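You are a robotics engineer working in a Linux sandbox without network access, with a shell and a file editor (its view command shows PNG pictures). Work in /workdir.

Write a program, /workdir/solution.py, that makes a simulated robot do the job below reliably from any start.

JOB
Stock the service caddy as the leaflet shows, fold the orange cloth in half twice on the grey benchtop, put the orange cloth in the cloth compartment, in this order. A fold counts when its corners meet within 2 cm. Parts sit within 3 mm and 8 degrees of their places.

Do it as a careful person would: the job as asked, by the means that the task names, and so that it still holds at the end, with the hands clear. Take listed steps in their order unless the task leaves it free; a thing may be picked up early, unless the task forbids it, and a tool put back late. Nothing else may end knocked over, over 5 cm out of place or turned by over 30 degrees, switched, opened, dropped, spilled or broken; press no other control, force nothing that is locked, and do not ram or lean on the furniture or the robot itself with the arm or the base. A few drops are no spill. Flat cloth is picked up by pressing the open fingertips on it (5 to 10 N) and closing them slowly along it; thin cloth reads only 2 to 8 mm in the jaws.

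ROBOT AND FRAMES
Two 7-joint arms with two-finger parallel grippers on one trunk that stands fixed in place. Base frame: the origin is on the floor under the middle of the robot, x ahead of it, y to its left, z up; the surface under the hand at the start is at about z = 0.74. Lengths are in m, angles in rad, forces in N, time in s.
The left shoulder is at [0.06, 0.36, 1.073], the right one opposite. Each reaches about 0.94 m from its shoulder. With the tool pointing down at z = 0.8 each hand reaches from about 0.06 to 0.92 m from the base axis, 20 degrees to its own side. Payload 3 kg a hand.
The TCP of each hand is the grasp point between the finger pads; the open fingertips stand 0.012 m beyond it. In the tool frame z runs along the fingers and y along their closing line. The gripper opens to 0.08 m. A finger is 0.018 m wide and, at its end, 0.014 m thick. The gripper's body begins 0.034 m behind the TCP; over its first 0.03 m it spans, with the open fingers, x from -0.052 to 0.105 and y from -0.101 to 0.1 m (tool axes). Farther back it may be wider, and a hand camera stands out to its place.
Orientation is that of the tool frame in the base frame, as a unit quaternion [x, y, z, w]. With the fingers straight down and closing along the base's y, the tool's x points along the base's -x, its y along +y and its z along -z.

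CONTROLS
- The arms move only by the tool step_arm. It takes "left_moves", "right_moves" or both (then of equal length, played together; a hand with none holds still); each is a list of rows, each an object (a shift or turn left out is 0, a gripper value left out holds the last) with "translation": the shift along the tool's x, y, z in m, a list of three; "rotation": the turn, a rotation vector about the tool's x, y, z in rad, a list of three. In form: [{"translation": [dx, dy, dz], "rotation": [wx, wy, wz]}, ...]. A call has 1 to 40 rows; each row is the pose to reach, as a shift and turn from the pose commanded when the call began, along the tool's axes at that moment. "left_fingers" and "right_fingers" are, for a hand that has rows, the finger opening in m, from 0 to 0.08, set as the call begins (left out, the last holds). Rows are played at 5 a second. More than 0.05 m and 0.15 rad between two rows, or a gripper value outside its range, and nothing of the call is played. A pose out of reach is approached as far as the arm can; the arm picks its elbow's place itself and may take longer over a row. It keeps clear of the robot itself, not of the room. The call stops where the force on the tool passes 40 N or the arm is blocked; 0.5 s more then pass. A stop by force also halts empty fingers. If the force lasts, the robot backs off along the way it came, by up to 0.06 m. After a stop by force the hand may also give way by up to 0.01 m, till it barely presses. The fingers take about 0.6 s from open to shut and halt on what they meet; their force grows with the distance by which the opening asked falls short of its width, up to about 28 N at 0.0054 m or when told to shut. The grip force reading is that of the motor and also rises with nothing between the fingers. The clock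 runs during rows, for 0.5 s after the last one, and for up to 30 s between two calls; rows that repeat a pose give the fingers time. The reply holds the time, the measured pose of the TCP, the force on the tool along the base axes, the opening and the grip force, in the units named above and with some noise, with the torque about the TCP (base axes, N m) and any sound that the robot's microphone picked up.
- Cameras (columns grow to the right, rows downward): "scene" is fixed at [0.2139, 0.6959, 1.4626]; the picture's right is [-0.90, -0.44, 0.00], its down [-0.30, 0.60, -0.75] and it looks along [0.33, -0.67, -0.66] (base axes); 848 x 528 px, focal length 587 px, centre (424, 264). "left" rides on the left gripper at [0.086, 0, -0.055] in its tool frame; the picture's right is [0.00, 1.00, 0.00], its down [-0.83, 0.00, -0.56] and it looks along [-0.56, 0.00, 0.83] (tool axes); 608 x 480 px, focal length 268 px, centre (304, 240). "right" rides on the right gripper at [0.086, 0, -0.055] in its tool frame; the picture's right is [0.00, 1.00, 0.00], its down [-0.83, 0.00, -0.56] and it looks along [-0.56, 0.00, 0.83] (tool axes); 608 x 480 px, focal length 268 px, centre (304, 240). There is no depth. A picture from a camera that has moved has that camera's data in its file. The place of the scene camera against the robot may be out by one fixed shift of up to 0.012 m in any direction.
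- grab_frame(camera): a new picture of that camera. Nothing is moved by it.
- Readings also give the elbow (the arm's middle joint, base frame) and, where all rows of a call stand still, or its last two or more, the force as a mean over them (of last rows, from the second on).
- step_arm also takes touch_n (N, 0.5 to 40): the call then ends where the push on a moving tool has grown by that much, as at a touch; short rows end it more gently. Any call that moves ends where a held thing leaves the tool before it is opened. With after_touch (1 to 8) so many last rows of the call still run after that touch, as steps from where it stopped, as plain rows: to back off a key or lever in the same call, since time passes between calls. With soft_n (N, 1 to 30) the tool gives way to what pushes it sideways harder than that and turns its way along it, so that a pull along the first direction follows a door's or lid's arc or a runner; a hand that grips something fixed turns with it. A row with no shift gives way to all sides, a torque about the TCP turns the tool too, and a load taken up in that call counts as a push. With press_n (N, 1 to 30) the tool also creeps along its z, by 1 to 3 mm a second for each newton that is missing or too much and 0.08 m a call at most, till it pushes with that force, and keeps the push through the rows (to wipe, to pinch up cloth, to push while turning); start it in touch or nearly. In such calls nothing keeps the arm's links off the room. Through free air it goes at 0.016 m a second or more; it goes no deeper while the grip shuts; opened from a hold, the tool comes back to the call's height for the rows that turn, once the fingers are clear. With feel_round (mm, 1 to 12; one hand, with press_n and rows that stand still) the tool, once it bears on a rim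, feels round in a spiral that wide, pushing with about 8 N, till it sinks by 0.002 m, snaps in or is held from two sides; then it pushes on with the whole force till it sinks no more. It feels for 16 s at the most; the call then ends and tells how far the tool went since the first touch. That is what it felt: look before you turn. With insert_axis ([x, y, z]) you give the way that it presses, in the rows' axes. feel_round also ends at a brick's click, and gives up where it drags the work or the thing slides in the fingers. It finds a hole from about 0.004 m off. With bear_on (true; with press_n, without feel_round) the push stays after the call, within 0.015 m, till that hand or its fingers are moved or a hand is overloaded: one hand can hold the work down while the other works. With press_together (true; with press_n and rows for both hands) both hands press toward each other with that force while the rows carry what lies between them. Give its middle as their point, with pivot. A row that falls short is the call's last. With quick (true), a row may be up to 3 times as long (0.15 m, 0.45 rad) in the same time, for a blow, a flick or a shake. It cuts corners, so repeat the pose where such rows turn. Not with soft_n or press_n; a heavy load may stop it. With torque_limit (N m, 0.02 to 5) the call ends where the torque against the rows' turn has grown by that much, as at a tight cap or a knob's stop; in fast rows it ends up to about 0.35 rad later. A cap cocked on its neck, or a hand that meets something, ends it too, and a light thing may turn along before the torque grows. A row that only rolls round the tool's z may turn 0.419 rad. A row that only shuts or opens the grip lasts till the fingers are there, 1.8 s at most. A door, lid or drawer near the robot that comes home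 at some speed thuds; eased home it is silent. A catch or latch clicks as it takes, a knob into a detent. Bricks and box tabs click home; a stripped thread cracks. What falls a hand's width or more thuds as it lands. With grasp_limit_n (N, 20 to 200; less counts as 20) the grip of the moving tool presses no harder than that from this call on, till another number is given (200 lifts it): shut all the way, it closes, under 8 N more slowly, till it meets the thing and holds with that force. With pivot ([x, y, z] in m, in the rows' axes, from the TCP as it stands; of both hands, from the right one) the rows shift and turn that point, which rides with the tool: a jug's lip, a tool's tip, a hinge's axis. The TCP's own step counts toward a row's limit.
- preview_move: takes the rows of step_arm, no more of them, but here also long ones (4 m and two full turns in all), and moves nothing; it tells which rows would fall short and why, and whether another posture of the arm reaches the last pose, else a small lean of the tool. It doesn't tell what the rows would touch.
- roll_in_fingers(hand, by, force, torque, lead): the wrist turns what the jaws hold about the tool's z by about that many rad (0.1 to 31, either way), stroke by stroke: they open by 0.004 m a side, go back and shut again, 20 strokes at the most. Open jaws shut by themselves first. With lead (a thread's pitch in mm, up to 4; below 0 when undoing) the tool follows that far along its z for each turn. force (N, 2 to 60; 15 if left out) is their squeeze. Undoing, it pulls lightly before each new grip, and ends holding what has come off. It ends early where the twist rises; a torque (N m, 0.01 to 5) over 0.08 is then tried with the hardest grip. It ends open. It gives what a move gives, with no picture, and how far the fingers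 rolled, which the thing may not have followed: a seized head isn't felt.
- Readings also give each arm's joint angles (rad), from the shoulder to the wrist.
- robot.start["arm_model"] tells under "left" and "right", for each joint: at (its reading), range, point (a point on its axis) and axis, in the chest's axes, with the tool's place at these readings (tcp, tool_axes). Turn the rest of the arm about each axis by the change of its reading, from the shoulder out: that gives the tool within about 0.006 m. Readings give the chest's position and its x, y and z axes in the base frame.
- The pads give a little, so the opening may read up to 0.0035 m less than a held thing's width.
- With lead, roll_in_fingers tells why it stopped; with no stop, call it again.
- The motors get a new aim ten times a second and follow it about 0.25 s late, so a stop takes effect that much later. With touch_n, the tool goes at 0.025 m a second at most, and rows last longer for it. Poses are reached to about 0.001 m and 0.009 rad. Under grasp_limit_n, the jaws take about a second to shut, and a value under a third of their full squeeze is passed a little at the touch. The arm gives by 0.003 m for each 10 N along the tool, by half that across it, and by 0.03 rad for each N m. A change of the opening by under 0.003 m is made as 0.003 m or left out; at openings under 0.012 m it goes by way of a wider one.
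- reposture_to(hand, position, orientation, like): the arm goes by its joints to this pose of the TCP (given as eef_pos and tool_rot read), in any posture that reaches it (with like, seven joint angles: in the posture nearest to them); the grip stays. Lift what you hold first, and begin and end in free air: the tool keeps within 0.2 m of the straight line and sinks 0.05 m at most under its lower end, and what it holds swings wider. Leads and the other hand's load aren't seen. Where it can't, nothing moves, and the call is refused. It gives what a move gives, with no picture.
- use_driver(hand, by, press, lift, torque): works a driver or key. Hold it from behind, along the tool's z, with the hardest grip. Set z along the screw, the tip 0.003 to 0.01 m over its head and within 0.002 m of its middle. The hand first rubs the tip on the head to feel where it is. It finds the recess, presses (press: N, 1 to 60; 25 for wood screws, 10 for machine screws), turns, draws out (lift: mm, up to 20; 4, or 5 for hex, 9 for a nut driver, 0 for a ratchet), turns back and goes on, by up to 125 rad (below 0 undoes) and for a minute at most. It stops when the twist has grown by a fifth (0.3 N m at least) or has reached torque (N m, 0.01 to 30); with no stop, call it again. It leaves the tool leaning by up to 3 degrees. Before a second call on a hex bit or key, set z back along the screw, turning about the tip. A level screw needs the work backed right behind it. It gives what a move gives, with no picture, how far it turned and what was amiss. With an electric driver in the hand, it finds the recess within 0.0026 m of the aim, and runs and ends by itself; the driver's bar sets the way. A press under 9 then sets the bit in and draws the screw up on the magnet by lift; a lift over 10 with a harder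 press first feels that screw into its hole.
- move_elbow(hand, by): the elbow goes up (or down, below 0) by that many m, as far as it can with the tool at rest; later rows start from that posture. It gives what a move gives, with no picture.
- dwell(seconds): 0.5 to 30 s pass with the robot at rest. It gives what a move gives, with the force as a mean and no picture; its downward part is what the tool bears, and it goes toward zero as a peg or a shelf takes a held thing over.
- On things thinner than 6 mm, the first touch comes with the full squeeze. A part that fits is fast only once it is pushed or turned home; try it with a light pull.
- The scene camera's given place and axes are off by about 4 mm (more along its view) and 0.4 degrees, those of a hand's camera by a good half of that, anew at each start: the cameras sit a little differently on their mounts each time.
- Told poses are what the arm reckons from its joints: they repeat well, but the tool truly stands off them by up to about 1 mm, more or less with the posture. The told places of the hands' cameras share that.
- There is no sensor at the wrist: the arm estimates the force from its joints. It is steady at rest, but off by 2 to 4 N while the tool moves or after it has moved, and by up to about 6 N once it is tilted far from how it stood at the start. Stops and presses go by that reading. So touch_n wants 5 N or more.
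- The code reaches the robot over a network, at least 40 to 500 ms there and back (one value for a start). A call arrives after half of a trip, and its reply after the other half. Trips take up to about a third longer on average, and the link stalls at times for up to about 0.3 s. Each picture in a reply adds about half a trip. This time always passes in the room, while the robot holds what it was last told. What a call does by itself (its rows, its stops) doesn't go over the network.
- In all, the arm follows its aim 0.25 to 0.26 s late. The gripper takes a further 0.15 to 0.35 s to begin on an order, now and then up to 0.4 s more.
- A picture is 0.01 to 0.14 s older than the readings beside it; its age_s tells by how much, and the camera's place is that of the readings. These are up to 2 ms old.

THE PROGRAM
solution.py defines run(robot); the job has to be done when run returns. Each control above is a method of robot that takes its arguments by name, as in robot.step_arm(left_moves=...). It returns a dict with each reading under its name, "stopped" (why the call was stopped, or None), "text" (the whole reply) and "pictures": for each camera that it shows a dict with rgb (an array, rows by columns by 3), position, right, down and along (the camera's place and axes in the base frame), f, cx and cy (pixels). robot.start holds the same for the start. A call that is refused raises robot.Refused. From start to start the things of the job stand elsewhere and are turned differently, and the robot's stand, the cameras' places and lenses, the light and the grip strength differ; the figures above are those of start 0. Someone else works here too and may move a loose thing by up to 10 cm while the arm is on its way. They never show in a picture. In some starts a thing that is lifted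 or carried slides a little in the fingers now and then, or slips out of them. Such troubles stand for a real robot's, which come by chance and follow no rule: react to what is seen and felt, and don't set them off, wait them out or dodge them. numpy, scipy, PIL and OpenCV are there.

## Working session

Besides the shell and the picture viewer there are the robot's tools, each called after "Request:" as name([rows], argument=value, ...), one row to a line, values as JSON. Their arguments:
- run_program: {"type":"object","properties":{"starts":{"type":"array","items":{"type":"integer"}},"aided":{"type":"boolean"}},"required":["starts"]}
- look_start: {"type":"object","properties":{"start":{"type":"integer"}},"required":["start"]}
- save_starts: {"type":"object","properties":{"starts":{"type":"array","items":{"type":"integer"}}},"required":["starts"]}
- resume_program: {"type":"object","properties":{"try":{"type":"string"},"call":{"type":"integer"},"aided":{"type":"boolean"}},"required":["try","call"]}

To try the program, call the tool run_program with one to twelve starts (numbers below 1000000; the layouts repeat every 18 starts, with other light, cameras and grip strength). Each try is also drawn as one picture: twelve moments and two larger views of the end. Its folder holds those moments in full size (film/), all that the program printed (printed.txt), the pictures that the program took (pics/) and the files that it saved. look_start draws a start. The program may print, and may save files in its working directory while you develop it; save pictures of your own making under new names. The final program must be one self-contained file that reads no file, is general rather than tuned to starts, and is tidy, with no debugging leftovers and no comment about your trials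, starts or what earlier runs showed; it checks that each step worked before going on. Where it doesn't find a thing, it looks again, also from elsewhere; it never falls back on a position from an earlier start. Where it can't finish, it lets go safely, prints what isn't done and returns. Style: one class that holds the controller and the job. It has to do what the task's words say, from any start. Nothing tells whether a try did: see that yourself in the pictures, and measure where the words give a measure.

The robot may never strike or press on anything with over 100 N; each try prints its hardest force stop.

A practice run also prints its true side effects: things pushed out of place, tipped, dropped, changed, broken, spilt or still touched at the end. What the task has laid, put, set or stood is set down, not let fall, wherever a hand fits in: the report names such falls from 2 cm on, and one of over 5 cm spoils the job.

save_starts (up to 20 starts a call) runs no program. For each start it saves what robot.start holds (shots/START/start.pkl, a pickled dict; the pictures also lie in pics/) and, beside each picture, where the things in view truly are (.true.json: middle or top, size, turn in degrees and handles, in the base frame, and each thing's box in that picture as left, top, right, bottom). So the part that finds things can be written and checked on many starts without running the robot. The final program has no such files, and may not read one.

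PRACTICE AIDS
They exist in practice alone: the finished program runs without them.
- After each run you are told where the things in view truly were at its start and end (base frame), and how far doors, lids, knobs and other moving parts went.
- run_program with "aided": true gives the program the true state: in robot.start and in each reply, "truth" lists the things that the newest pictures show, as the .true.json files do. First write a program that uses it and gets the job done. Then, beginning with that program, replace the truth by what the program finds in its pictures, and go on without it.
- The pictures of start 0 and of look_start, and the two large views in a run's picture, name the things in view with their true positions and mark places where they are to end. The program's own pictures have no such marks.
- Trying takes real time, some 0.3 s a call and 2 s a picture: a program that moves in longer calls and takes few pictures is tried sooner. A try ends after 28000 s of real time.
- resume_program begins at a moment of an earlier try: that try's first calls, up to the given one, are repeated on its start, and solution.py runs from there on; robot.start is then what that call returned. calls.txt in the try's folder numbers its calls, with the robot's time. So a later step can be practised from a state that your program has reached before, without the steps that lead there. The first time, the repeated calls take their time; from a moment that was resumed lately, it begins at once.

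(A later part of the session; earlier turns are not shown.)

```bash
cd /workdir; cat src/e_parts.py src/z_run.py
```

```text
    # ------------------------------------------------------------ finding the parts

    def in_sight(self, view, point):
        return leaflet_distance(self.leaflet, np.linspace(point, view.camera[:3, 3], 30)).min() > 0.004

    def colour_fit(self, thing, views, matrix, shifts=np.zeros((1, 3))):
        """The part's score over the views that have it in sight, for each shift of its place."""
        middle = carry(matrix, thing.key.points.mean(0))
        scores = [part_scores(thing, view, matrix, shifts) for view in views if self.in_sight(view, middle)]
        scores = np.reshape(scores, (-1, len(shifts)))
        return np.nansum(scores, 0) / (np.isfinite(scores).sum(0) + 0.1)

    def doubt(self, thing, spots):
        """What counts against finding the part at each spot: far from where it was, or seen empty."""
        def distance(point):
            return np.linalg.norm((spots - point)[..., :2], axis=-1)

        far = 0.5 * np.clip(distance(self.last_seen[thing.name]) - 0.1, 0, 0.5) if thing.name in self.last_seen else 0
        return far + sum(0.15 * (distance(point) < 0.035) for name, point in self.refuted if name == thing.name)

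    def guesses(self, thing, views, spots, ways):
        """The few places among these spots and postures at which the part's colours fit best."""
        coloured = [cv2.dilate(np.nan_to_num(likeness(view, thing.key.colour)), np.ones((5, 5))) for view in views]
        found = []
        for posture in ways:
            middle = carry(posture, UP * (0.2 * thing.key.bottom + 0.8 * thing.key.top))
            hits = [np.nan_to_num(sample(image, pixels(view, spots + middle))) for view, image in zip(views, coloured)]
            left = spots[np.max(hits, axis=0) > 0.5]
            while len(left):
                close = np.abs(left - left[0]).max(1) < 0.05
                group, left = left[close], left[~close]
                scores = self.colour_fit(thing, views, place(group.mean(0)) @ posture, group - group.mean(0))
                scores -= self.doubt(thing, group)
                found += [(scores[i], place(group[i]) @ posture) for i in np.argsort(-scores)[:40] if scores[i] > 0.1]
        return distinct(found, 5, 0.006)

    def locate(self, thing, views, spots, expected=None):
        """The place that suits the part's colours and edges best; None if none does.

        With an expected place the views are close ones. After a mishap the part may have fallen.
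        """
        best, best_place, close = 1.0, None, expected is not None
        for fallen in (False, True)[:1 + self.mishap]:
            spread = (0.002, 0.002, 0.002 * fallen, 0, 0, 0 if thing.round and not fallen else 0.25)
            guesses = self.guesses(thing, views, spots, postures(thing, fallen, math.pi / (12 if close else 8)))
            if close and lies(expected) == fallen:
                guesses.append(expected if fallen else place(np.r_[expected[:2, 3], self.table], heading(expected[:2, 0])))
            for guess in guesses:
                matrix, share = refine(views, guess, lambda v, m: part_outline(thing, v, m), spread,
                                       (6, 4, 2.5, 1.5) if close else (2, 1.5))
                colours = self.colour_fit(thing, views, matrix)[0]
                merit = colours + share - 0.08 * fallen - (0 if close else self.doubt(thing, matrix[:3, 3]))
                if colours > 0.25 and merit > best:
                    best, best_place = merit, matrix
                if best > 1.7:
                    return best_place
        return best_place

    def bench_spots(self, pitch):
        half = np.r_[BENCH_SIZE, 0] / 2 + [0.004, 0.004, 0]
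        spots = carry(self.bench, block(-half, half, pitch))
        return spots[np.minimum(caddy_distance(self.caddy, spots), leaflet_distance(self.leaflet, spots)) > 0.005]

    def cloth_spots(self, views, z):
        """The spots over the bench at which every view that has them shows the cloth."""
        spots = self.bench_spots(0.006) + UP * z
        shown = np.stack([sample(likeness(view, "orange"), pixels(view, spots)) for view in views], 1)
        spots = spots[np.nan_to_num(mean_seen(shown, 0)) > 0.75]
        for matrix in self.places.values():
            spots = spots[np.linalg.norm((spots - matrix[:3, 3])[:, :2], axis=1) > 0.02]
        return spots

    def view_from(self, hand, poses):
        """A picture from the first of these poses that the hand can take up; None if there is none."""
        pose = next((p for p in poses if self.clearance(hand, [p], 0.08) > 0.015), None)
        if pose is None:
            return None
        self.park(OTHER[hand])
        return self.look(hand) if self.travel(hand, pose, 0.08) else None

    def scan(self, thorough=False):
        """Look over the bench for the parts that are not stocked yet, and for the cloth."""
        stands = [("left", -0.2, 0.0), ("left", -0.15, 0.27), ("left", 0.02, 0.36)]
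        if thorough:
            stands += [("left", 0.15, 0.36), ("right", -0.03, 0.05), ("right", -0.12, -0.2), ("right", 0.1, -0.28)]
        views = []
        for hand, *spot in stands:
            poses = [viewing(carry(self.bench, np.r_[spot, 0]), 0.36, 0, pitch) for pitch in (-0.2, 0, 0.2)]
            views += filter(None, [self.view_from(hand, poses)])
        spots = self.bench_spots(0.003)
        self.mishap |= thorough
        for thing in PARTS:
            if thing.name not in self.stocked:
                self.note(thing, self.locate(thing, views, spots))
        self.heap = self.cloth_spots(views, 0.015)

    def note(self, thing, matrix):
        self.places.pop(thing.name, None)
        if matrix is not None:
            self.places[thing.name] = matrix
            self.last_seen.setdefault(thing.name, matrix[:3, 3])

    def measure(self, thing, view):
        """Bring the part's place up to date from a close view. False if it is not near there."""
        expected = self.places[thing.name]
        middle = np.r_[carry(expected, UP * thing.height / 2)[:2], self.table]
        for span in (0.014, 0.11):
            matrix = self.locate(thing, [view], middle + block((-span, -span, 0), (span, span, 0), 0.002), expected)
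            if matrix is not None:
                break
        else:
            self.refuted.append((thing.name, middle))
        if matrix is not None and matrix[:3, 2] @ expected[:3, 2] < -0.7 and not thing.bottle:
            matrix = end_for_end(thing, matrix)
        self.note(thing, matrix)
        return matrix is not None

    def inspect(self, thing):
        """Look at a fallen part from its sides till it is clear which end is its top."""
        lead = 0.0
        for turn, hand in itertools.product((1.57, -1.57, 0.8, -0.8, 2.4, -2.4), ("right", "left")):
            matrix = self.places[thing.name]
            poses = [viewing(carry(matrix, UP * thing.height / 2), distance, heading(matrix[:2, 2]) + turn, pitch)
                     for distance in (0.17, 0.22) for pitch in (0.1, -0.2)]
            view = self.view_from(hand, [tool_pose(hand, tool_place(pose)) for pose in poses])
            if view is None:
                continue
            if not self.measure(thing, view) or not lies(self.places[thing.name]) or thing.bottle:
                return
            matrix = self.places[thing.name]
            lead += top_sign(thing, view, matrix) - top_sign(thing, view, end_for_end(thing, matrix))
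            if lead < 0:
                self.places[thing.name], lead = end_for_end(thing, matrix), -lead
            if lead > 0.6:
                return

    # ------------------------------------------------------------ moving the parts

    def hover(self, thing, grasp):
        return backed(grasp, thing.height - thing.hold + FINGERTIP + 0.015 + 0.02 * (grasp[2] < self.table + 0.03))

    def hold_point(self, thing, matrix):
        point = carry(matrix, UP * thing.hold)
        return np.r_[point[:2], max(point[2], carry(matrix, thing.points)[:, 2].min() + 0.017, self.table + 0.017)]

    def grasps(self, thing, hand, matrix, onward):
        """Ways to take a part, the best first. An onward one suits its socket, or stands it up."""
        point = self.hold_point(thing, matrix)
        natural = 0.6 * heading(point - SHOULDER[hand])
        pitches = (0,) if onward else (0, 0.2, 0.4, 0.6, -0.2, -0.4)
        if lies(matrix):
            yaws, pitches = heading(-matrix[:2, 2]) + np.arange(2 - onward) * math.pi, (RIGHTING,) if onward else pitches
        elif thing.round:
            yaws = natural + np.arange(24) * math.pi / 12
        else:
            yaws = heading(matrix[:2, 1]) + np.arange(0, 4, 1 + onward) * math.pi / 2
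        found = []
        for yaw, pitch in itertools.product(yaws, pitches):
            pose = tool_pose(hand, tool_place(pose_at(point, yaw, pitch)))
            width = np.ptp(carry(matrix, thing.body.points) @ tool_place(pose)[:3, 1])
            for margin in (0.008, 0.004):
                opening = width + 2 * margin
                gap = self.clearance(hand, [pose, self.hover(thing, pose)], opening, thing)
                tips = carry(tool_place(pose), np.vstack(fingers(opening, PAD)))
                to_cloth = np.linalg.norm(tips[:, None, :2] - self.heap[None, :, :2], axis=2).min(initial=1)
                cost = 0.25 * abs(pose[3] - natural) + 60 * max(0, 0.012 - to_cloth) + 100 * (0.008 - margin)
                if not (onward and lies(matrix)):
                    cost += 2 * abs(pitch) + 150 * max(0, 0.014 - gap)
                if gap > (0.004 if onward else 0.001):
                    found.append(Bag(hand=hand, pose=pose, opening=opening, width=width, cost=cost + 1.5 * (not onward),
                                     inserts=onward and not lies(matrix)))
                if gap > 0.012 or gap < -0.004:
                    break
        return sorted(found, key=lambda grasp: grasp.cost)

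    def onward_grasps(self, thing, matrix):
        return [grasp for hand in (HANDS if lies(matrix) else ["right"]) for grasp in self.grasps(thing, hand, matrix, True)]

    def choose_grasp(self, thing):
        matrix = self.places[thing.name]
        options = self.onward_grasps(thing, matrix)
        if all(grasp.cost > 1.5 for grasp in options):
            options += [grasp for hand in HANDS for grasp in self.grasps(thing, hand, matrix, False)]
        return min(options, key=lambda grasp: grasp.cost, default=None)

    def approach(self, thing):
        """Hover over a part till a close look bears out its place. Returns the grasp, or None."""
        for _ in range(4):
            grasp, expected = self.choose_grasp(thing), self.places[thing.name]
            if grasp is None:
                return None
            self.park(OTHER[grasp.hand])
            if not (self.travel(grasp.hand, self.hover(thing, grasp.pose), grasp.opening)
                    and self.measure(thing, self.look(grasp.hand))):
                return None
            matrix = self.places[thing.name]
            if lies(matrix) and not lies(expected):
                return None
            axis = 2 if lies(matrix) else 0
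            turn = wrap(heading(matrix[:2, axis]) - heading(expected[:2, axis]), 0, math.pi)
            turn *= lies(matrix) or not thing.round
            pose = pose_at(self.hold_point(thing, matrix), grasp.pose[3] + turn, grasp.pose[4])
            if (np.linalg.norm((pose - grasp.pose)[:3]) < 0.008 and abs(turn) < 0.25
                    and abs(np.ptp(carry(matrix, thing.body.points) @ tool_place(pose)[:3, 1]) - grasp.width) < 0.002
                    and self.clearance(grasp.hand, [pose], grasp.opening, thing) > 0.001):
                grasp.pose = pose
                return grasp
        return None

    def pick(self, thing):
        """Take a part from the bench. Returns the grasp, or None if the part is not in the hand."""
        grasp = self.approach(thing)
        if grasp is None:
            return None
        hand, hover = grasp.hand, self.hover(thing, grasp.pose)
        self.move({hand: [hover, backed(hover, -0.01)]}, step=0.01)
        self.move({hand: [grasp.pose]}, step=0.005, touch_n=10)
        if self.near(hand, grasp.pose):
            self.grip({hand: 0})
            if abs(self.opening(hand) + 0.001 - grasp.width) < 0.003:
                in_hand = np.linalg.inv(self.tool(hand)) @ self.places.pop(thing.name)
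                in_hand[1, 3] = 0
                self.held[hand] = Bag(thing=thing, matrix=in_hand, width=self.opening(hand), opening=grasp.opening)
                return grasp
            self.grip({hand: grasp.opening})
        self.move({hand: [hover]}, step=0.02)
        return None

    def still_held(self, hand):
        if self.held[hand] is not None and self.opening(hand) < self.held[hand].width - 0.005:
            self.last_seen[self.held[hand].thing.name] = self.pose(hand)[:3]
            self.held[hand], self.mishap = None, True
        return self.held[hand] is not None

    def measure_held(self, hand, view):
        """Bring up to date how the held part sits in the fingers."""
        held, tool = self.held[hand], self.tool(hand)
        thing, matrix = held.thing, tool @ held.matrix
        slides = block((-0.009, 0, -0.004), (0.009, 0, 0.024), 0.0015)
        best, start = -np.inf, matrix
        for lean in np.arange(-0.3, 0.31, 0.1):
            leaning = tool @ place((0, 0, 0), (0, lean, 0)) @ held.matrix
            scores = np.nan_to_num(part_scores(thing, view, leaning, slides @ tool[:3, :3].T))
            scores -= 4 * np.linalg.norm(slides, axis=1) + 0.3 * abs(lean)
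            if scores.max() > best:
                best, start = scores.max(), place(tool[:3, :3] @ slides[scores.argmax()]) @ leaning
        fits = [refine([view], guess, lambda v, m: part_outline(thing, v, m), spread, reaches, axes=tool)
                for guess, spread, reaches in ((matrix, (0.0007, 0.0005, 0.0003, 0, 0.005, 0.01), (3, 2, 1.5)),
                                               (start, (0.003, 0.0005, 0.003, 0, 0.08, 0.01), (8, 5, 3, 2, 1.5)))]
        matrix, share = max(fits, key=lambda fit: fit[1] + 0.08 * (fit is fits[0]))
        if share > 0.4:
            held.matrix = np.linalg.inv(tool) @ matrix
        return share

    def setting(self, hand, point, yaw, upright=True):
        """The tool pose with this yaw that has the held part standing, or lying, on the point."""
        held = self.held[hand]
        pitch = -math.atan2(held.matrix[0, 2], -held.matrix[2, 2])
        pose = pose_at((0, 0, 0), yaw, pitch if upright else pitch - math.copysign(math.pi / 2, pitch))
        matrix = tool_place(pose) @ held.matrix
        return shifted(pose, point - np.r_[matrix[:2, 3], carry(matrix, held.thing.points)[:, 2].min()])

    def let_go(self, hand, opening):
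        """Open the fingers round a part that rests, and draw them off it."""
        held, pose = self.held[hand], self.pose(hand)
        self.places[held.thing.name] = self.tool(hand) @ held.matrix
        self.last_seen[held.thing.name] = pose[:3]
        self.grip({hand: opening})
        self.held[hand] = None
        self.move({hand: [self.hover(held.thing, pose)]}, step=0.015)

    def free_spot(self, hand):
        """A spot, a yaw and whether upright: how to put the held part down so that it can be taken onward."""
        held = self.held[hand]
        spots = self.bench_spots(0.02)
        local = carry(np.linalg.inv(self.bench), spots)
        gaps = np.min([self.room(spots + UP * 0.03), leaflet_distance(self.leaflet, spots) - 0.03,
                       np.linalg.norm(spots[:, None, :2] - self.heap[None, :, :2], axis=2).min(1, initial=1),
                       local[:, 0] + BENCH_SIZE[0] / 2 + 0.01, BENCH_SIZE[1] / 2 - local[:, 1],
                       carry(np.linalg.inv(self.caddy), spots)[:, 1] - CADDY_SIZE[1] / 2], axis=0)
        stretch = np.max([np.linalg.norm((spots - SHOULDER[h])[:, :2], axis=1) for h in (hand, "right")], axis=0)
        merit = np.minimum(gaps, 0.075) - 0.05 * stretch - np.maximum(0, stretch - 0.72)
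        spots = spots[[i for i in np.argsort(-merit) if gaps[i] > 0.03]]
        fallback = None
        for upright in (True, False):
            if not -1.25 < self.setting(hand, spots[0], 0, upright)[4] < 0.85:
                continue
            for spot, turn in itertools.product(spots[:150], sorted(np.arange(-10, 11) * 0.3, key=abs)):
                pose = self.setting(hand, spot, 0.6 * heading(spot - SHOULDER[hand]) + turn, upright)
                poses = [pose, shifted(pose, UP * 0.1), self.hover(held.thing, pose)]
                if self.clearance(hand, poses, held.opening, held.thing) > (0.01 if upright else 0.003):
                    fallback = fallback or (spot, pose[3], upright)
                    if self.onward_grasps(held.thing, tool_place(pose) @ held.matrix):
                        return spot, pose[3], upright
        return fallback

    def set_aside(self, hand):
        """Put the held part down on a free spot of the bench."""
        where = self.free_spot(hand)
        if where is None or not self.travel(hand, shifted(self.setting(hand, *where), UP * 0.03)) and self.still_held(hand):
            raise RuntimeError(f"no place can be reached for the {self.held[hand].thing.name}")
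        if self.still_held(hand):
            self.measure_held(hand, self.look(hand))
            pose = self.setting(hand, *where)
            self.move({hand: [shifted(pose, UP * 0.008)]}, step=0.015)
            self.move({hand: [shifted(pose, UP * -0.001)]}, step=0.003, touch_n=6)
        if self.still_held(hand):
            self.let_go(hand, self.held[hand].opening)

    def socket(self, thing, caddy):
        return caddy @ place(np.r_[thing.socket, CADDY_FLOOR])

    def socket_yaw(self, thing):
        """The yaw of the right hand that has the most room at the part's socket."""
        held, goal = self.held["right"], self.socket(thing, self.caddy)
        if thing.round:
            yaws = np.arange(-3, 9) * math.pi / 8
        else:
            skew = heading((tool_place(pose_at((0, 0, 0))) @ held.matrix)[:2, 0])
            yaws = wrap(heading(goal[:2, 0]) - skew, math.pi / 2, math.pi) + np.array([0, -math.pi])

        def merit(yaw):
            pose = self.setting("right", goal[:3, 3], yaw)
            gap = self.clearance("right", [pose, shifted(pose, UP * 0.025)], held.width + 0.009)
            return min(gap, 0.009) - 0.001 * abs(yaw - math.pi / 2)

        return max(yaws, key=merit)

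    def find_sockets(self, view, hidden=()):
        """The caddy's place as this view shows it. A caddy that has been moved is noted anew."""
        bodies = [carry(self.places[p.name], p.points) for p in PARTS if p.name in self.stocked]
        seen, share = refine([without(view, bodies + list(hidden))], self.caddy, socket_outline,
                             (0.001, 0.001, 0.0003, 0, 0, 0.002), (5, 3, 1.5), True)
        if share < 0.55:
            found, found_share = self.find_caddy(without(view, hidden), self.caddy, 0.11, 0.3)
            seen = place(np.r_[found[:2, 3], self.table], heading(found[:2, 0])) if found_share > 0.55 else self.caddy
        if np.abs(seen - self.caddy).max() > 0.004:
            self.caddy = seen
            self.places.update({p.name: self.socket(p, seen) for p in PARTS if p.name in self.stocked})
        return seen

    def insert(self, thing):
        """Put the part that the right hand holds into its socket. True if it was let go there."""
        hand, depth = "right", SOCKET_RIM - CADDY_FLOOR
        nudges = [(0, 0), (0, 0), (0.002, 0), (-0.002, 0), (0, 0.002), (0, -0.002)]
        for _ in range(9):
            yaw = self.socket_yaw(thing)
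            above = shifted(self.setting(hand, self.socket(thing, self.caddy)[:3, 3], yaw), UP * (depth + 0.03))
            if self.near(hand, above, 0.03):
                self.move({hand: [above]}, step=0.015)
            else:
                self.travel(hand, above)
            if not self.still_held(hand) or not nudges:
                break
            view = self.look(hand)
            self.measure_held(hand, view)
            caddy = self.find_sockets(view, [carry(self.tool(hand) @ self.held[hand].matrix, thing.points)])
            home = self.setting(hand, carry(self.socket(thing, caddy), np.r_[nudges[0], 0]), self.socket_yaw(thing))
            if not self.near(hand, shifted(home, UP * (depth + 0.03)), 0.03):
                continue
            nudges.pop(0)
            self.move({hand: [shifted(home, UP * (depth + 0.005))] * 2}, step=0.015)
            self.move({hand: [shifted(home, UP * -0.001)]}, step=0.004, touch_n=9)
            if not self.still_held(hand):
                break
            if self.pose(hand)[2] < home[2] + 0.006:
                self.let_go(hand, self.held[hand].width + 0.009)
                return True
            self.move({hand: [shifted(self.pose(hand), UP * 0.015)]}, step=0.01)
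        if self.still_held(hand):
            self.set_aside(hand)
        return False

    def seated(self, thing, view):
        """Whether the view shows the part home in its socket."""
        goal = self.socket(thing, self.caddy)
        matrix, share = refine([view], goal, lambda v, m: part_outline(thing, v, m),
                               (0.001, 0.001, 0.001, 0, 0, 0), (4, 2, 1.5))
        coloured = thing.key.colour == "black" or part_scores(thing, view, matrix, np.zeros((1, 3)))[0] > 0.15
        return coloured and share > 0.45 and np.linalg.norm(matrix[:3, 3] - goal[:3, 3]) < 0.004

    def stock(self, thing):
        misses = 0
        for _ in range(10):
            if thing.name not in self.places:
                self.scan(thorough=misses > 0)
                misses += thing.name not in self.places
                if misses > 1:
                    break
            if thing.name in self.places and lies(self.places[thing.name]):
                self.inspect(thing)
            if thing.name not in self.places:
                continue
            grasp = self.pick(thing)
            if grasp is None:
                self.note(thing, None)
                self.mishap = True
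            elif not grasp.inserts:
                self.set_aside(grasp.hand)
            elif self.insert(thing) and self.seated(thing, self.look("right")):
                self.places[thing.name] = self.socket(thing, self.caddy)
                self.stocked.add(thing.name)
                return
        raise RuntimeError(f"the {thing.name} could not be stocked")

    # ------------------------------------------------------------ the job

    def run(self):
        self.survey()
        self.scan()
        for thing in PARTS:
            self.stock(thing)


def run(robot):
    CaddyJob(robot).run()
```

```bash
cd /workdir; cat dev/harness.py dev/sum.py dev/show.py dev/draw.py solution.py; python dev/sum.py '010*'
```

```text
"""dev harness: logs calls, truth comparisons, and saves views"""
import sys, time, pickle, traceback, os, functools
import numpy as np
import job as J
from job import *
np.set_printoptions(precision=4, suppress=True, linewidth=200)
class Spy:
    def __init__(s, robot, log): s.r = robot; s.start = robot.start; s.Refused = robot.Refused; s.truth = {}; s.log = log; s.n = 0; s.t = 0; s.take(robot.start)
    def take(s, r):
        for t in r.get('truth') or []: s.truth[t['name']] = t
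        s.t = r.get('t', s.t)
    def __getattr__(s, name):
        def f(**kw):
            r = getattr(s.r, name)(**kw); s.take(r); s.n += 1
            if name == 'step_arm':
                hs = [h for h in HANDS if h + '_moves' in kw]
                extra = {k: (round(v, 4) if isinstance(v, float) else v) for k, v in kw.items() if 'moves' not in k}
                s.log(f"  . {len(kw[hs[0] + '_moves'])}r", *[f"{h[0]}{r[h + '_eef_pos']} w{r[h + '_grip_width']} F{r[h + '_force']}" for h in hs], extra or '', ('STOP ' + r['stopped'].split('): ')[-1].replace('the force on the tool ', '')[:44]) if r['stopped'] else '', [f'{k}:{v}' for k, v in r.items() if 'sound' in k or 'heard' in k or 'short' in k] or '')
            return r
        return f
def short(v):
    if isinstance(v, np.ndarray):
        if v.shape == (4, 4): return f"[{v[:3, 3]} yaw {np.degrees(heading(v[:2, 0])):.1f} tilt {np.degrees(np.arccos(np.clip(v[2, 2], -1, 1))):.1f}]"
        return str(v.round(4).tolist()) if v.size <= 16 else f'arr{v.shape}'
    if isinstance(v, Bag):
        if hasattr(v, 'name'): return v.name.split()[0]
        if hasattr(v, 'rgb'): return 'view'
        return '{' + ' '.join(f'{k}={short(x)}' for k, x in vars(v).items()) + '}'
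    if isinstance(v, (tuple, list)): return '(' + ', '.join(short(x) for x in v[:8]) + ')'
    if isinstance(v, dict): return '{' + ', '.join(f'{k}:{short(x)}' for k, x in v.items()) + '}'
    if isinstance(v, (float, np.floating)): return f'{v:.4f}'
    return 'fn' if callable(v) else str(v)
QUIET = set('tool pose opening rows move grip near room clearance parking park look in_sight standing bench_spots hover grasps still_held setting socket run cloth_spots colour_fit guesses locate travel let_go routes doubt note hold_point onward_grasps view_from approach'.split())
def make(robot, quiet=()):
    f = open('log.txt', 'w'); t0 = time.time()
    def log(*a): print(f'{spy.n:4d} {spy.t:6.1f}', *a, file=f, flush=True)
    spy = Spy(robot, log); job = J.CaddyJob(spy); job.log = log; job.spy = spy
    def wrapm(name):
        m = getattr(job, name)
        def g(*a, **k):
            if name in ('stock', 'pick', 'insert', 'set_aside', 'scan'): log('>>', name, *[short(x) for x in a])
            c = time.process_time(); r = m(*a, **k); c = time.process_time() - c
            x = ''
            th = a[0] if a and isinstance(a[0], Bag) and hasattr(a[0], 'name') else None
            if name == 'measure_held' and job.held[a[0]]:
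                h = job.held[a[0]]; M = job.tool(a[0]) @ h.matrix; T = spy.truth.get(h.thing.name)
                x = f"inhand {h.matrix[:3, 3]} lean {h.matrix[0, 2]:.3f}" + (f" ERR {1000 * (carry(M, UP * h.thing.height / 2) - T['centre']).round(4)} ttilt {T['tilt']}" if T else '')
            if name in ('measure', 'inspect') and th.name in job.places:
                m_ = job.places[th.name]; T = spy.truth.get(th.name); x = short(m_) + (f" axis {m_[:3, 2].round(2)}" if lies(m_) else '')
                if T: x += f" ERR {1000 * (carry(m_, UP * th.height / 2) - T['centre']).round(4)} " + (f"ttilt {T['tilt']}" if lies(m_) or T['tilt'] > 3 else '' if th.round else f"{wrap(np.degrees(heading(m_[:2, 0])) + 90 - T['yaw'], 0, 180):.1f}")
            if name == 'seated' and th.name in spy.truth:
                T = spy.truth[th.name]; x = f"TRUE off {1000 * (T['centre'] - carry(job.socket(th, job.caddy), UP * th.height / 2)).round(4)} yaw {T['yaw']} tilt {T['tilt']}"
            if name == 'calibrate': x = f"{1000 * job.mount[a[0]][:3, 3]} {1000 * Rotation.from_matrix(job.mount[a[0]][:3, :3]).as_rotvec()} caddy {short(job.caddy)}"
            if name == 'scan': x = {n.split()[0]: (('L' if lies(m_) else '') + str(round(1000 * np.linalg.norm(carry(m_, UP * .027)[:2] - spy.truth[n]['centre'][:2]))) if n in spy.truth else ('L' if lies(m_) else '') + str(m_[:2, 3].round(3))) for n, m_ in job.places.items() if n not in job.stocked}
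            log(name, *[short(v) for v in a if not (isinstance(v, Bag) and hasattr(v, 'rgb'))], '->', short(r), x, f'cpu {c:.1f}' if c > 1 else '')
            return r
        setattr(job, name, g)
    for name, v in vars(J.CaddyJob).items():
        if callable(v) and not name.startswith('_') and name not in QUIET and name not in quiet: wrapm(name)
    for fn in ('refine',):
        orig = getattr(J, fn)
        def g(*a, orig=orig, **k):
            r = orig(*a, **k); os.environ.get('V') and log('    refine', short(r)); return r
        setattr(J, fn, g)
    look = job.look
    def lk(hand):
        v = look(hand)
        os.makedirs('views', exist_ok=True)
        st = {k: x for k, x in vars(job).items() if not callable(x) and k not in ('robot', 'spy')}
        st['reading'] = {k: x for k, x in job.reading.items() if k not in ('pictures', 'text')}
        pickle.dump((Bag(**{**vars(v), 'rgb': v.rgb.astype(np.float16)}), st, dict(spy.truth)), open(f'views/{spy.n:04d}.pkl', 'wb'))
        return v
    job.look = lk
    return job
def guard(job, fn):
    t = time.time()
    try: fn(); print('OK', round(time.time() - t))
    except Exception as e:
        job.log(traceback.format_exc()); print('EXC', repr(e)[:200])
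def load(path):
    v, st, truth = pickle.load(open(path, 'rb')); v.rgb = v.rgb.astype(np.float32); v.maps = {}
    job = J.CaddyJob(Bag(start=None)); vars(job).update(st)
    for h in job.held.values():
        if h is not None: h.thing = next(p for p in PARTS if p.name == h.thing.name)
    return v, job, truth
"""sum.py runglob: one line per run of notable events"""
import sys,glob,re,os
for run in sorted(sum([glob.glob('/workdir/runs/'+g) for g in sys.argv[1:]],[])):
    if not os.path.exists(run+'/log.txt'): continue
    ev=[]; 
    for l in open(run+'/log.txt'):
        w=l.split()
        if len(w)<4 or not w[0].isdigit():
            if 'Error' in l: ev.append(l.strip()[:80])
            continue
        n=w[0]
        if w[2]=='>>' and w[3]=='stock': ev.append('|'+w[4][:3])
        elif w[2]=='>>' and w[3]=='scan' and int(n)>32: ev.append(f'scan{n}')
        elif w[2]=='>>' and w[3]=='set_aside': ev.append('aside')
        elif 'held thing left' in l: ev.append(f'SLIP{n}')
        elif 'STOP' in l and 'changed by' not in l: ev.append(f'STOP{n}:'+l.split('STOP')[1][:22].strip())
        elif w[2]=='find_leaflet' : ev.append('lf'+re.findall(r'([\d.]+)\)',l)[-1][:4])
        elif w[2]=='calibrate' and float(l.split('->')[1].split()[0])<.9: ev.append('cal'+l.split('->')[1].split()[0])
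        elif w[2]=='seated' and '-> False' in l: ev.append(f'UNSEATED{n}')
        elif w[2]=='insert' and '-> False' in l: ev.append(f'noins{n}')
        elif w[2]=='pick' and '-> None' in l: ev.append(f'nopick{n}')
        elif w[2]=='inspect': ev.append(f'insp{n}')
        elif w[2] in('measure','measure_held') and 'ERR' in l:
            e=[float(x) for x in re.findall(r'-?\d+\.\d*',l.split('ERR')[1].split(']')[0])]
            if max(map(abs,e))>3: ev.append(f'{w[2][-4:]}{n}:{max(map(abs,e)):.0f}mm')
            if w[2]=='measure_held':
                h=[float(x) for x in re.findall(r'-?\d+\.\d*',l.split('inhand')[1].split('ERR')[0])]
                if abs(h[0])>.004 or abs(h[3])>.05: ev.append(f'slid{n}')
        last=w
    print(run.split('/')[-1],f't={last[1]}',' '.join(ev))
"""show.py out.png cols scale files.pkl... : montage of saved views (rotated 180), optional colour map via env MAP"""
import sys, os; sys.path.insert(0,'/workdir/dev')
from harness import *
out, cols, scale = sys.argv[1], int(sys.argv[2]), float(sys.argv[3])
ims=[]
for p in sys.argv[4:]:
    v,job,truth=load(p)
    ls=[np.clip(np.nan_to_num(v.rgb,nan=0.1)*140,0,255).astype(np.uint8)[:430,:,::-1]]
    for c in os.environ.get('MAP','').split():
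        ls.append(cv2.cvtColor((np.nan_to_num(likeness(v,c),nan=.3)*255).astype(np.uint8)[:430],cv2.COLOR_GRAY2BGR))
    for im in ls:
        im=cv2.resize(im[::-1,::-1],None,fx=scale,fy=scale,interpolation=cv2.INTER_AREA if scale<1 else cv2.INTER_CUBIC)
        cv2.putText(im,p.replace('runs/','').replace('/views',''),(3,12),0,.4,(0,255,255),1); ims.append(im)
while len(ims)%cols: ims.append(ims[0]*0)
cv2.imwrite(out,np.vstack([np.hstack(ims[i:i+cols]) for i in range(0,len(ims),cols)]))
import sys; sys.path.insert(0,'/workdir/dev')
from harness import *
def img(v,scale=1):
    im=np.clip(np.nan_to_num(v.rgb,nan=0.1)*140,0,255).astype(np.uint8)[:,:,::-1].copy()
    return cv2.resize(im,None,fx=scale,fy=scale,interpolation=cv2.INTER_CUBIC)
def dots(im,v,pts,scale=1,col=(0,255,0),r=1):
    for p in (pixels(v,pts)+.5)*scale-.5:
        if np.isfinite(p).all() and abs(p).max()<1e4: cv2.circle(im,tuple(int(round(x*16)) for x in p),r*16,col,-1,cv2.LINE_AA,4)
def crop(im,v,pt,scale,w,h):
    c=(pixels(v,pt)*scale).astype(int); im=cv2.copyMakeBorder(im,h,h,w,w,cv2.BORDER_CONSTANT)
    c=np.clip(c,0,[im.shape[1]-2*w,im.shape[0]-2*h])
    return im[c[1]+h-h//2:c[1]+h+h//2,c[0]+w-w//2:c[0]+w+w//2][::-1,::-1].copy()
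def grid(ims,cols,out):
    ims=list(ims)
    while len(ims)%cols: ims.append(ims[0]*0)
    cv2.imwrite(out,np.vstack([np.hstack(ims[i:i+cols]) for i in range(0,len(ims),cols)]))
import sys
sys.path.insert(0, '/workdir/dev')
from harness import *
def run(robot):
    job = make(robot)
    def go():
        job.survey(); job.scan()
        for th in PARTS:
            try: job.stock(th)
            except RuntimeError as e: print(e)
    guard(job, go)
010_start1 t=369.8 lf0.62 |whi aside SLIP36 scan36 insp45 aside slid52 |bla |gre aside slid88 |bro aside |yel aside slid140 |pur held179:4mm held184:6mm held189:4mm slid189 |blu |red
010_start10 t=274.9 lf0.63 |whi |bla |gre |bro aside |yel |pur slid112 |blu |red UNSEATED141 sure144:3mm slid150
010_start11 t=411.2 lf0.80 |whi SLIP37 noins37 scan37 insp47 aside slid61 insp67 aside slid77 |bla |gre |bro |yel |pur |blu |red
010_start12 t=264.7 lf0.72 |whi |bla |gre |bro |yel aside slid89 |pur slid113 |blu |red
010_start2 t=325.1 lf0.63 |whi aside |bla |gre held73:3mm |bro held85:3mm |yel aside SLIP109 noins109 scan109 |pur |blu |red
010_start5 t=400.9 lf0.59 cal0.8737 |whi SLIP37 noins37 scan37 |bla aside slid66 |gre SLIP89 noins89 scan89 insp103 aside slid112 insp118 aside slid125 |bro |yel |pur |blu |red
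010_start6 t=373.6 lf0.73 |whi |bla |gre |bro |yel aside slid89 |pur |blu |red aside UNSEATED155 sure158:14mm sure160:8mm sure162:5mm sure165:11mm nopick165 scan165 scan172
010_start7 t=384.5 lf0.80 |whi |bla SLIP49 noins49 scan49 insp59 scan59 scan66 |gre |bro |yel aside |pur aside |blu |red sure171:7mm nopick171 scan171 held186:4mm held191:4mm held196:4mm held201:4mm held206:3mm held211:3mm
010_start8 t=280.3 lf0.68 |whi |bla |gre aside |bro |yel aside held100:3mm |pur |blu |red slid148
010_start9 t=467.6 lf0.88 |whi |bla aside |gre |bro |yel |pur held116:4mm slid116 held121:4mm slid121 held126:4mm slid126 held131:4mm slid131 held136:4mm slid136 aside slid142 noins146 slid153 UNSEATED158 sure161:3mm slid167 |blu |red nopick184 scan184 nopick191 scan191 nopick197 scan197 nopick203 scan203 nopick209 scan209 nopick215 scan215 nopick221 scan221 nopick227 scan227 nopick233 scan233 nopick239
```

```bash
cd /workdir; ls runs/010_start7 runs/010_start7/film; cat runs/010_start7/printed.txt | head; sed -n '/>> stock black/,/>> stock green/p' runs/010_start7/log.txt | cut -c1-260
```

```text
runs/010_start7:
calls.txt
film
film.png
log.txt
pics
printed.txt
solution.py
views

runs/010_start7/film:
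00_0s.png
01_20s.png
02_43s.png
03_69s.png
04_89s.png
05_120s.png
06_150s.png
07_196s.png
08_233s.png
09_290s.png
10_344s.png
11_385s.png
the black battery pack could not be stocked
OK 356
  43   70.2 >> stock black
  43   70.2 >> pick black
  43   70.2 choose_grasp black -> {hand=right pose=[0.3413, 0.175, 0.7887, 0.5891, -0.0, 0.0] opening=0.0313 width=0.0153 cost=0.0157 inserts=True}  
  44   74.6   . 16r r[0.3392, 0.1739, 0.8284] w0.0316 F[0.6, 0.3, 0.3] {'right_fingers': 0.0313}  
  45   74.6 measure black -> True [[0.3405 0.1744 0.7407] yaw 123.6 tilt 0.0] ERR [0.5 0.4 1.3] -0.4 
  46   75.9   . 3r r[0.3406, 0.1747, 0.8166] w0.0316 F[0.9, -1.6, 0.7]   
  47   77.6   . 6r r[0.3403, 0.174, 0.7885] w0.0316 F[0.5, -0.6, 0.0] {'touch_n': 10}  
  48   79.6   . 5r r[0.3402, 0.1739, 0.7884] w0.016 F[0.8, -0.4, 0.1] {'right_fingers': 0.0}  
  48   79.6 pick black -> {hand=right pose=[0.3405, 0.1744, 0.7887, 0.5858, -0.0, 0.0] opening=0.0313 width=0.0153 cost=0.0157 inserts=True}  
  48   79.6 >> insert black
  48   79.6 socket_yaw black -> 1.5697  
  49   80.8   . 20r r[0.3587, 0.1435, 0.8843] w0.0 F[-0.8, 0.0, -1.9]  STOP the held thing left the tool; the commanded  
  49   80.8 insert black -> False  
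  49   80.8 >> scan
  50   85.2   . 19r r[0.3798, -0.4925, 1.0004] w0.0 F[-0.5, 0.5, 0.3]   ['heard:thud']
  51   89.0   . 16r l[0.3987, -0.0719, 1.025] w0.08 F[0.1, 0.8, 1.6] {'left_fingers': 0.08}  
  53   91.6   . 9r l[0.4507, 0.1982, 1.023] w0.08 F[2.1, 0.5, 1.5] {'left_fingers': 0.08}  
  55   93.8   . 7r l[0.6209, 0.2874, 1.0246] w0.08 F[-0.4, -0.8, 1.4] {'left_fingers': 0.08}  
  56   93.8 scan -> None {'black': 'L768', 'green': '1', 'brown': '2', 'yellow': '1', 'purple': '3', 'blue': '1', 'red': '2'} cpu 7.8
  57  104.2   . 10r l[0.3797, 0.4701, 1.0001] w0.08 F[-0.4, -0.3, 1.9]   
  58  108.6   . 15r r[0.3926, -0.4541, 0.8539] w0.08 F[-0.4, 0.1, -0.3] {'right_fingers': 0.08}  
  59  108.6 measure black -> False  cpu 1.3
  59  108.6 inspect black -> None  cpu 1.4
  59  108.6 >> scan
  60  113.6   . 15r r[0.3807, -0.4933, 1.0005] w0.08 F[0.8, -0.4, -0.6]   
  61  117.3   . 16r l[0.4003, -0.0718, 1.0228] w0.08 F[-0.8, 1.5, 0.8] {'left_fingers': 0.08}  
  63  119.8   . 9r l[0.4495, 0.1981, 1.0251] w0.08 F[0.7, -1.2, 1.0] {'left_fingers': 0.08}  
  65  122.0   . 7r l[0.6213, 0.2876, 1.0244] w0.08 F[0.3, -1.5, 0.7] {'left_fingers': 0.08}  
  66  122.0 scan -> None {'green': '1', 'brown': '2', 'yellow': '1', 'purple': '2', 'blue': '1', 'red': '2'} cpu 7.0
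  66  122.0 >> scan
  67  132.1   . 13r l[0.3981, -0.0724, 1.0245] w0.08 F[-2.4, 1.5, 1.3] {'left_fingers': 0.08}  
  69  134.5   . 9r l[0.4516, 0.1984, 1.0234] w0.08 F[1.4, -1.6, 1.8] {'left_fingers': 0.08}  
  71  136.6   . 7r l[0.6215, 0.287, 1.0242] w0.08 F[-1.1, 0.4, 1.3] {'left_fingers': 0.08}  
  73  138.6   . 6r l[0.7501, 0.2858, 1.0251] w0.08 F[-0.9, -1.6, 2.7] {'left_fingers': 0.08}  
  75  141.8   . 13r l[0.3795, 0.4695, 0.9998] w0.08 F[-1.1, -0.2, 1.1]   
  76  145.4   . 15r r[0.5686, -0.022, 1.0212] w0.08 F[1.3, -1.3, -0.8] {'right_fingers': 0.08}  
  78  147.8   . 9r r[0.4787, -0.2728, 1.0239] w0.08 F[0.9, -0.2, -0.3] {'right_fingers': 0.08}  
  80  150.1   . 8r r[0.6985, -0.3531, 1.024] w0.08 F[0.0, -0.4, -0.9] {'right_fingers': 0.08}  
  81  150.1 scan -> None {'green': '1', 'brown': '1', 'yellow': '1', 'purple': '1', 'blue': '1', 'red': '1'} cpu 20.0
  81  150.1 >> stock green
```

```bash
cd /workdir; grep -B6 -h "held thing left" runs/010*/log.txt runs/009*/log.txt | cut -c1-230
```

```text
  33   53.7   . 3r l[0.4602, 0.33, 0.83] w0.044 F[-0.9, -1.0, 2.0]   
  34   55.9   . 8r l[0.4596, 0.33, 0.7904] w0.044 F[-0.7, 1.0, 1.9] {'touch_n': 10}  
  35   57.9   . 5r l[0.4595, 0.33, 0.7904] w0.0274 F[-0.6, 1.0, 2.0] {'left_fingers': 0.0}  
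  35   57.9 pick white -> {hand=left pose=[0.46, 0.3298, 0.7907, -0.0456, -0.0, 0.0] opening=0.0440 width=0.0280 cost=1.5000 inserts=False}  
  35   57.9 >> set_aside left
  35   57.9 free_spot left -> ([0.4729, -0.1418, 0.7407], -0.5294, True)  
  36   59.6   . 17r l[0.4618, 0.2471, 0.8857] w0.0 F[-0.4, 2.0, -0.5]  STOP the held thing left the tool; the commanded  
--
  34   72.1   . 3r r[0.336, 0.1942, 0.8297] w0.044 F[0.7, 0.2, 0.7]   
  35   74.7   . 8r r[0.3358, 0.1945, 0.7903] w0.044 F[1.1, 0.1, 0.2] {'touch_n': 10}  
  36   77.0   . 5r r[0.3357, 0.1944, 0.7903] w0.0268 F[1.0, 0.1, 0.3] {'right_fingers': 0.0}  
  36   77.0 pick white -> {hand=right pose=[0.3356, 0.1948, 0.7908, 0.6647, -0.0, 0.0] opening=0.0438 width=0.0278 cost=0.0000 inserts=True}  
  36   77.0 >> insert white
  36   77.0 socket_yaw white -> 1.5708  
  37   79.1   . 21r r[0.3561, 0.1472, 0.8861] w0.0 F[0.5, -0.1, -0.1]  STOP the held thing left the tool; the commanded  
--
 106  211.5   . 3r r[0.3249, 0.001, 0.798] w0.047 F[-0.5, 0.7, 0.9]   
 107  213.2   . 5r r[0.3253, 0.0009, 0.7762] w0.047 F[-0.9, 0.2, -0.4] {'touch_n': 10}  
 108  215.4   . 5r r[0.3251, 0.0009, 0.7762] w0.03 F[-0.8, 0.2, -0.5] {'right_fingers': 0.0}  
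 108  215.4 pick yellow -> {hand=right pose=[0.3249, 0.0009, 0.7766, 0.5617, -0.0, 0.0] opening=0.0470 width=0.0310 cost=0.0000 inserts=True}  
 108  215.4 >> insert yellow
 108  215.4 socket_yaw yellow -> 0.7854  
 109  216.7   . 15r r[0.3334, -0.0124, 0.8709] w0.0 F[0.2, 0.4, -1.2]  STOP the held thing left the tool; the commanded  
--
  34   59.2   . 3r r[0.3743, 0.0547, 0.8281] w0.0439 F[1.6, -1.2, 1.6]   
  35   61.5   . 8r r[0.3738, 0.0544, 0.7889] w0.0439 F[0.5, -0.6, 0.6] {'touch_n': 10}  
  36   63.5   . 5r r[0.3737, 0.054, 0.7895] w0.0269 F[1.7, -1.2, 1.6] {'right_fingers': 0.0}  
  36   63.5 pick white -> {hand=right pose=[0.3736, 0.0546, 0.789, 0.5556, -0.0, 0.0] opening=0.0440 width=0.0280 cost=0.0000 inserts=True}  
  36   63.5 >> insert white
  36   63.5 socket_yaw white -> 1.5708  
  37   65.0   . 16r r[0.3839, 0.0339, 0.8839] w0.0 F[0.6, 0.2, 1.2]  STOP the held thing left the tool; the commanded  
--
  86  172.4   . 3r r[0.5322, 0.1765, 0.8135] w0.0375 F[1.6, -0.5, 0.5]   
  87  174.3   . 6r r[0.5306, 0.1786, 0.7847] w0.0375 F[-0.2, -2.6, 0.6] {'touch_n': 10}  
  88  176.4   . 5r r[0.531, 0.1784, 0.7849] w0.0212 F[0.9, -2.6, -0.4] {'right_fingers': 0.0}  
  88  176.4 pick green -> {hand=right pose=[0.5316, 0.1778, 0.785, 0.5114, -0.0, 0.0] opening=0.0378 width=0.0218 cost=0.0000 inserts=True}  
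  88  176.4 >> insert green
  88  176.4 socket_yaw green -> 1.5708  
  89  180.3   . 21r r[0.5748, -0.3273, 0.8792] w0.0 F[0.6, -0.7, -0.3]  STOP the held thing left the tool; the commanded  ['heard:thud']
--
  46   75.9   . 3r r[0.3406, 0.1747, 0.8166] w0.0316 F[0.9, -1.6, 0.7]   
  47   77.6   . 6r r[0.3403, 0.174, 0.7885] w0.0316 F[0.5, -0.6, 0.0] {'touch_n': 10}  
  48   79.6   . 5r r[0.3402, 0.1739, 0.7884] w0.016 F[0.8, -0.4, 0.1] {'right_fingers': 0.0}  
  48   79.6 pick black -> {hand=right pose=[0.3405, 0.1744, 0.7887, 0.5858, -0.0, 0.0] opening=0.0313 width=0.0153 cost=0.0157 inserts=True}  
  48   79.6 >> insert black
  48   79.6 socket_yaw black -> 1.5697  
  49   80.8   . 20r r[0.3587, 0.1435, 0.8843] w0.0 F[-0.8, 0.0, -1.9]  STOP the held thing left the tool; the commanded  
--
  56  107.3   . 3r r[0.4984, -0.0409, 0.8171] w0.032 F[2.1, 0.9, 1.6]   
  57  109.2   . 6r r[0.4972, -0.0405, 0.7887] w0.032 F[1.5, 0.6, 1.7] {'touch_n': 10}  
  58  111.2   . 5r r[0.4973, -0.0404, 0.789] w0.0156 F[1.4, 0.7, 1.9] {'right_fingers': 0.0}  
  58  111.2 pick black -> {hand=right pose=[0.4974, -0.0403, 0.7891, 1.6849, 0.0, 0.0] opening=0.0320 width=0.0160 cost=0.3321 final=True}  
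  58  111.2 >> insert black
  58  111.2 socket_yaw black -> 1.5759  
  59  112.7   . 14r r[0.5019, -0.0622, 0.8891] w0.0 F[2.2, -0.7, 0.7]  STOP stopped in row 4 (right hand): the held thing left the tool; the commanded pose is now the measured one 
```

```bash
cd /workdir; for s in 1 11 2 5; do echo == $s; grep -A22 -h "held thing left" runs/010_start$s/log.txt | grep -E "left the tool|scan ->|measure |inspect" | cut -c1-200 | head -8; done; grep -h find_bench runs/010_start{1,11,2,5,7}/log.txt | cut -c1-150
```

```text
== 1
  36   59.6   . 17r l[0.4618, 0.2471, 0.8857] w0.0 F[-0.4, 2.0, -0.5]  STOP the held thing left the tool; the commanded  
  42   67.9 scan -> None {'white': 'L12', 'black': '3', 'green': '3', 'brown': '3', 'yellow': '3', 'purple': '3', 'blue': '3', 'red': '4'} cpu 7.8
  45   83.9 measure white -> True [[0.4593 0.2973 0.7537] yaw -85.0 tilt 90.0] axis [ 0.09 -1.    0.  ] ERR [ 1.5  0.5 -0.3] ttilt 90 
  45   83.9 inspect white -> None [[0.4593 0.2973 0.7537] yaw -85.0 tilt 90.0] axis [ 0.09 -1.    0.  ] ERR [ 1.5  0.5 -0.3] ttilt 90 
  47   88.5 measure white -> True [[0.4588 0.2969 0.7551] yaw -84.7 tilt 90.0] axis [ 0.09 -1.    0.  ] ERR [1.1 0.1 1.1] ttilt 90 
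== 11
  37   79.1   . 21r r[0.3561, 0.1472, 0.8861] w0.0 F[0.5, -0.1, -0.1]  STOP the held thing left the tool; the commanded  
  44   95.5 scan -> None {'white': 'L16', 'black': '1', 'green': '1', 'brown': '1', 'yellow': '1', 'purple': '1', 'blue': '1', 'red': '1'} cpu 6.7
  47  112.2 measure white -> True [[0.3475 0.2071 0.754 ] yaw 17.1 tilt 90.0] axis [0.96 0.29 0.  ] ERR [-1.1  2.6 -0. ] ttilt 90 
  47  112.2 inspect white -> None [[0.3475 0.2071 0.754 ] yaw 17.1 tilt 90.0] axis [0.96 0.29 0.  ] ERR [-1.1  2.6 -0. ] ttilt 90 
  51  126.0 measure white -> True [[0.3489 0.1986 0.7543] yaw 23.5 tilt 90.0] axis [0.92 0.4  0.  ] ERR [-1.1 -2.1  0.3] ttilt 90 
== 2
 109  216.7   . 15r r[0.3334, -0.0124, 0.8709] w0.0 F[0.2, 0.4, -1.2]  STOP the held thing left the tool; the commanded  
 116  231.4 scan -> None {'yellow': '3', 'purple': '1', 'blue': '1', 'red': '2'} cpu 1.6
 119  240.7 measure yellow -> True [[0.3238 0.0015 0.7406] yaw 0.0 tilt 0.0] ERR [ 0.8 -0.5  0.6]  
== 5
  37   65.0   . 16r r[0.3839, 0.0339, 0.8839] w0.0 F[0.6, 0.2, 1.2]  STOP the held thing left the tool; the commanded  
  44   78.3 scan -> None {'white': '2', 'black': '1', 'green': '1', 'brown': '2', 'yellow': '1', 'purple': '1', 'blue': '1', 'red': '1'} cpu 8.1
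  48   95.3 measure white -> True [[0.373  0.0546 0.739 ] yaw 0.0 tilt 0.0] ERR [ 1.   0.6 -1. ]  
  89  180.3   . 21r r[0.5748, -0.3273, 0.8792] w0.0 F[0.6, -0.7, -0.3]  STOP the held thing left the tool; the commanded  ['heard:thud']
  96  193.8 scan -> None {'green': 'L2', 'brown': '2', 'yellow': '1', 'purple': '1', 'blue': '1', 'red': '1'} cpu 2.5
  99  204.6 measure green -> True [[ 0.5548 -0.2694  0.7488] yaw 50.4 tilt 90.0] axis [0.64 0.77 0.  ] ERR [-0.7  1.  -2.2] ttilt 90 
 103  217.6 measure green -> True [[ 0.5541 -0.2702  0.7488] yaw 50.7 tilt 90.0] axis [0.63 0.77 0.  ] ERR [-1.6  0.2 -2.2] ttilt 90 
 103  217.6 inspect green -> None [[ 0.5541 -0.2702  0.7488] yaw 50.7 tilt 90.0] axis [0.63 0.77 0.  ] ERR [-1.6  0.2 -2.2] ttilt 90 
  10    7.9 find_bench (view, view, view, view, view, view) -> ([[ 0.6888 -0.0742  0.74  ] yaw -0.3 tilt 0.0], 0.8932)  
  10   10.2 find_bench (view, view, view, view, view, view) -> ([[ 0.5413 -0.173   0.74  ] yaw -0.1 tilt 0.0], 0.7751)  
  10    8.8 find_bench (view, view, view, view, view, view) -> ([[ 0.5416 -0.1261  0.74  ] yaw 0.0 tilt 0.0], 0.8560)  
  10    7.8 find_bench (view, view, view, view, view, view) -> ([[ 0.541  -0.1214  0.74  ] yaw 0.3 tilt 0.0], 0.5840)  
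  10    7.2 find_bench (view, view, view, view, view, view) -> ([[ 0.5899 -0.0727  0.74  ] yaw -0.2 tilt 0.0], 0.7315)  
```

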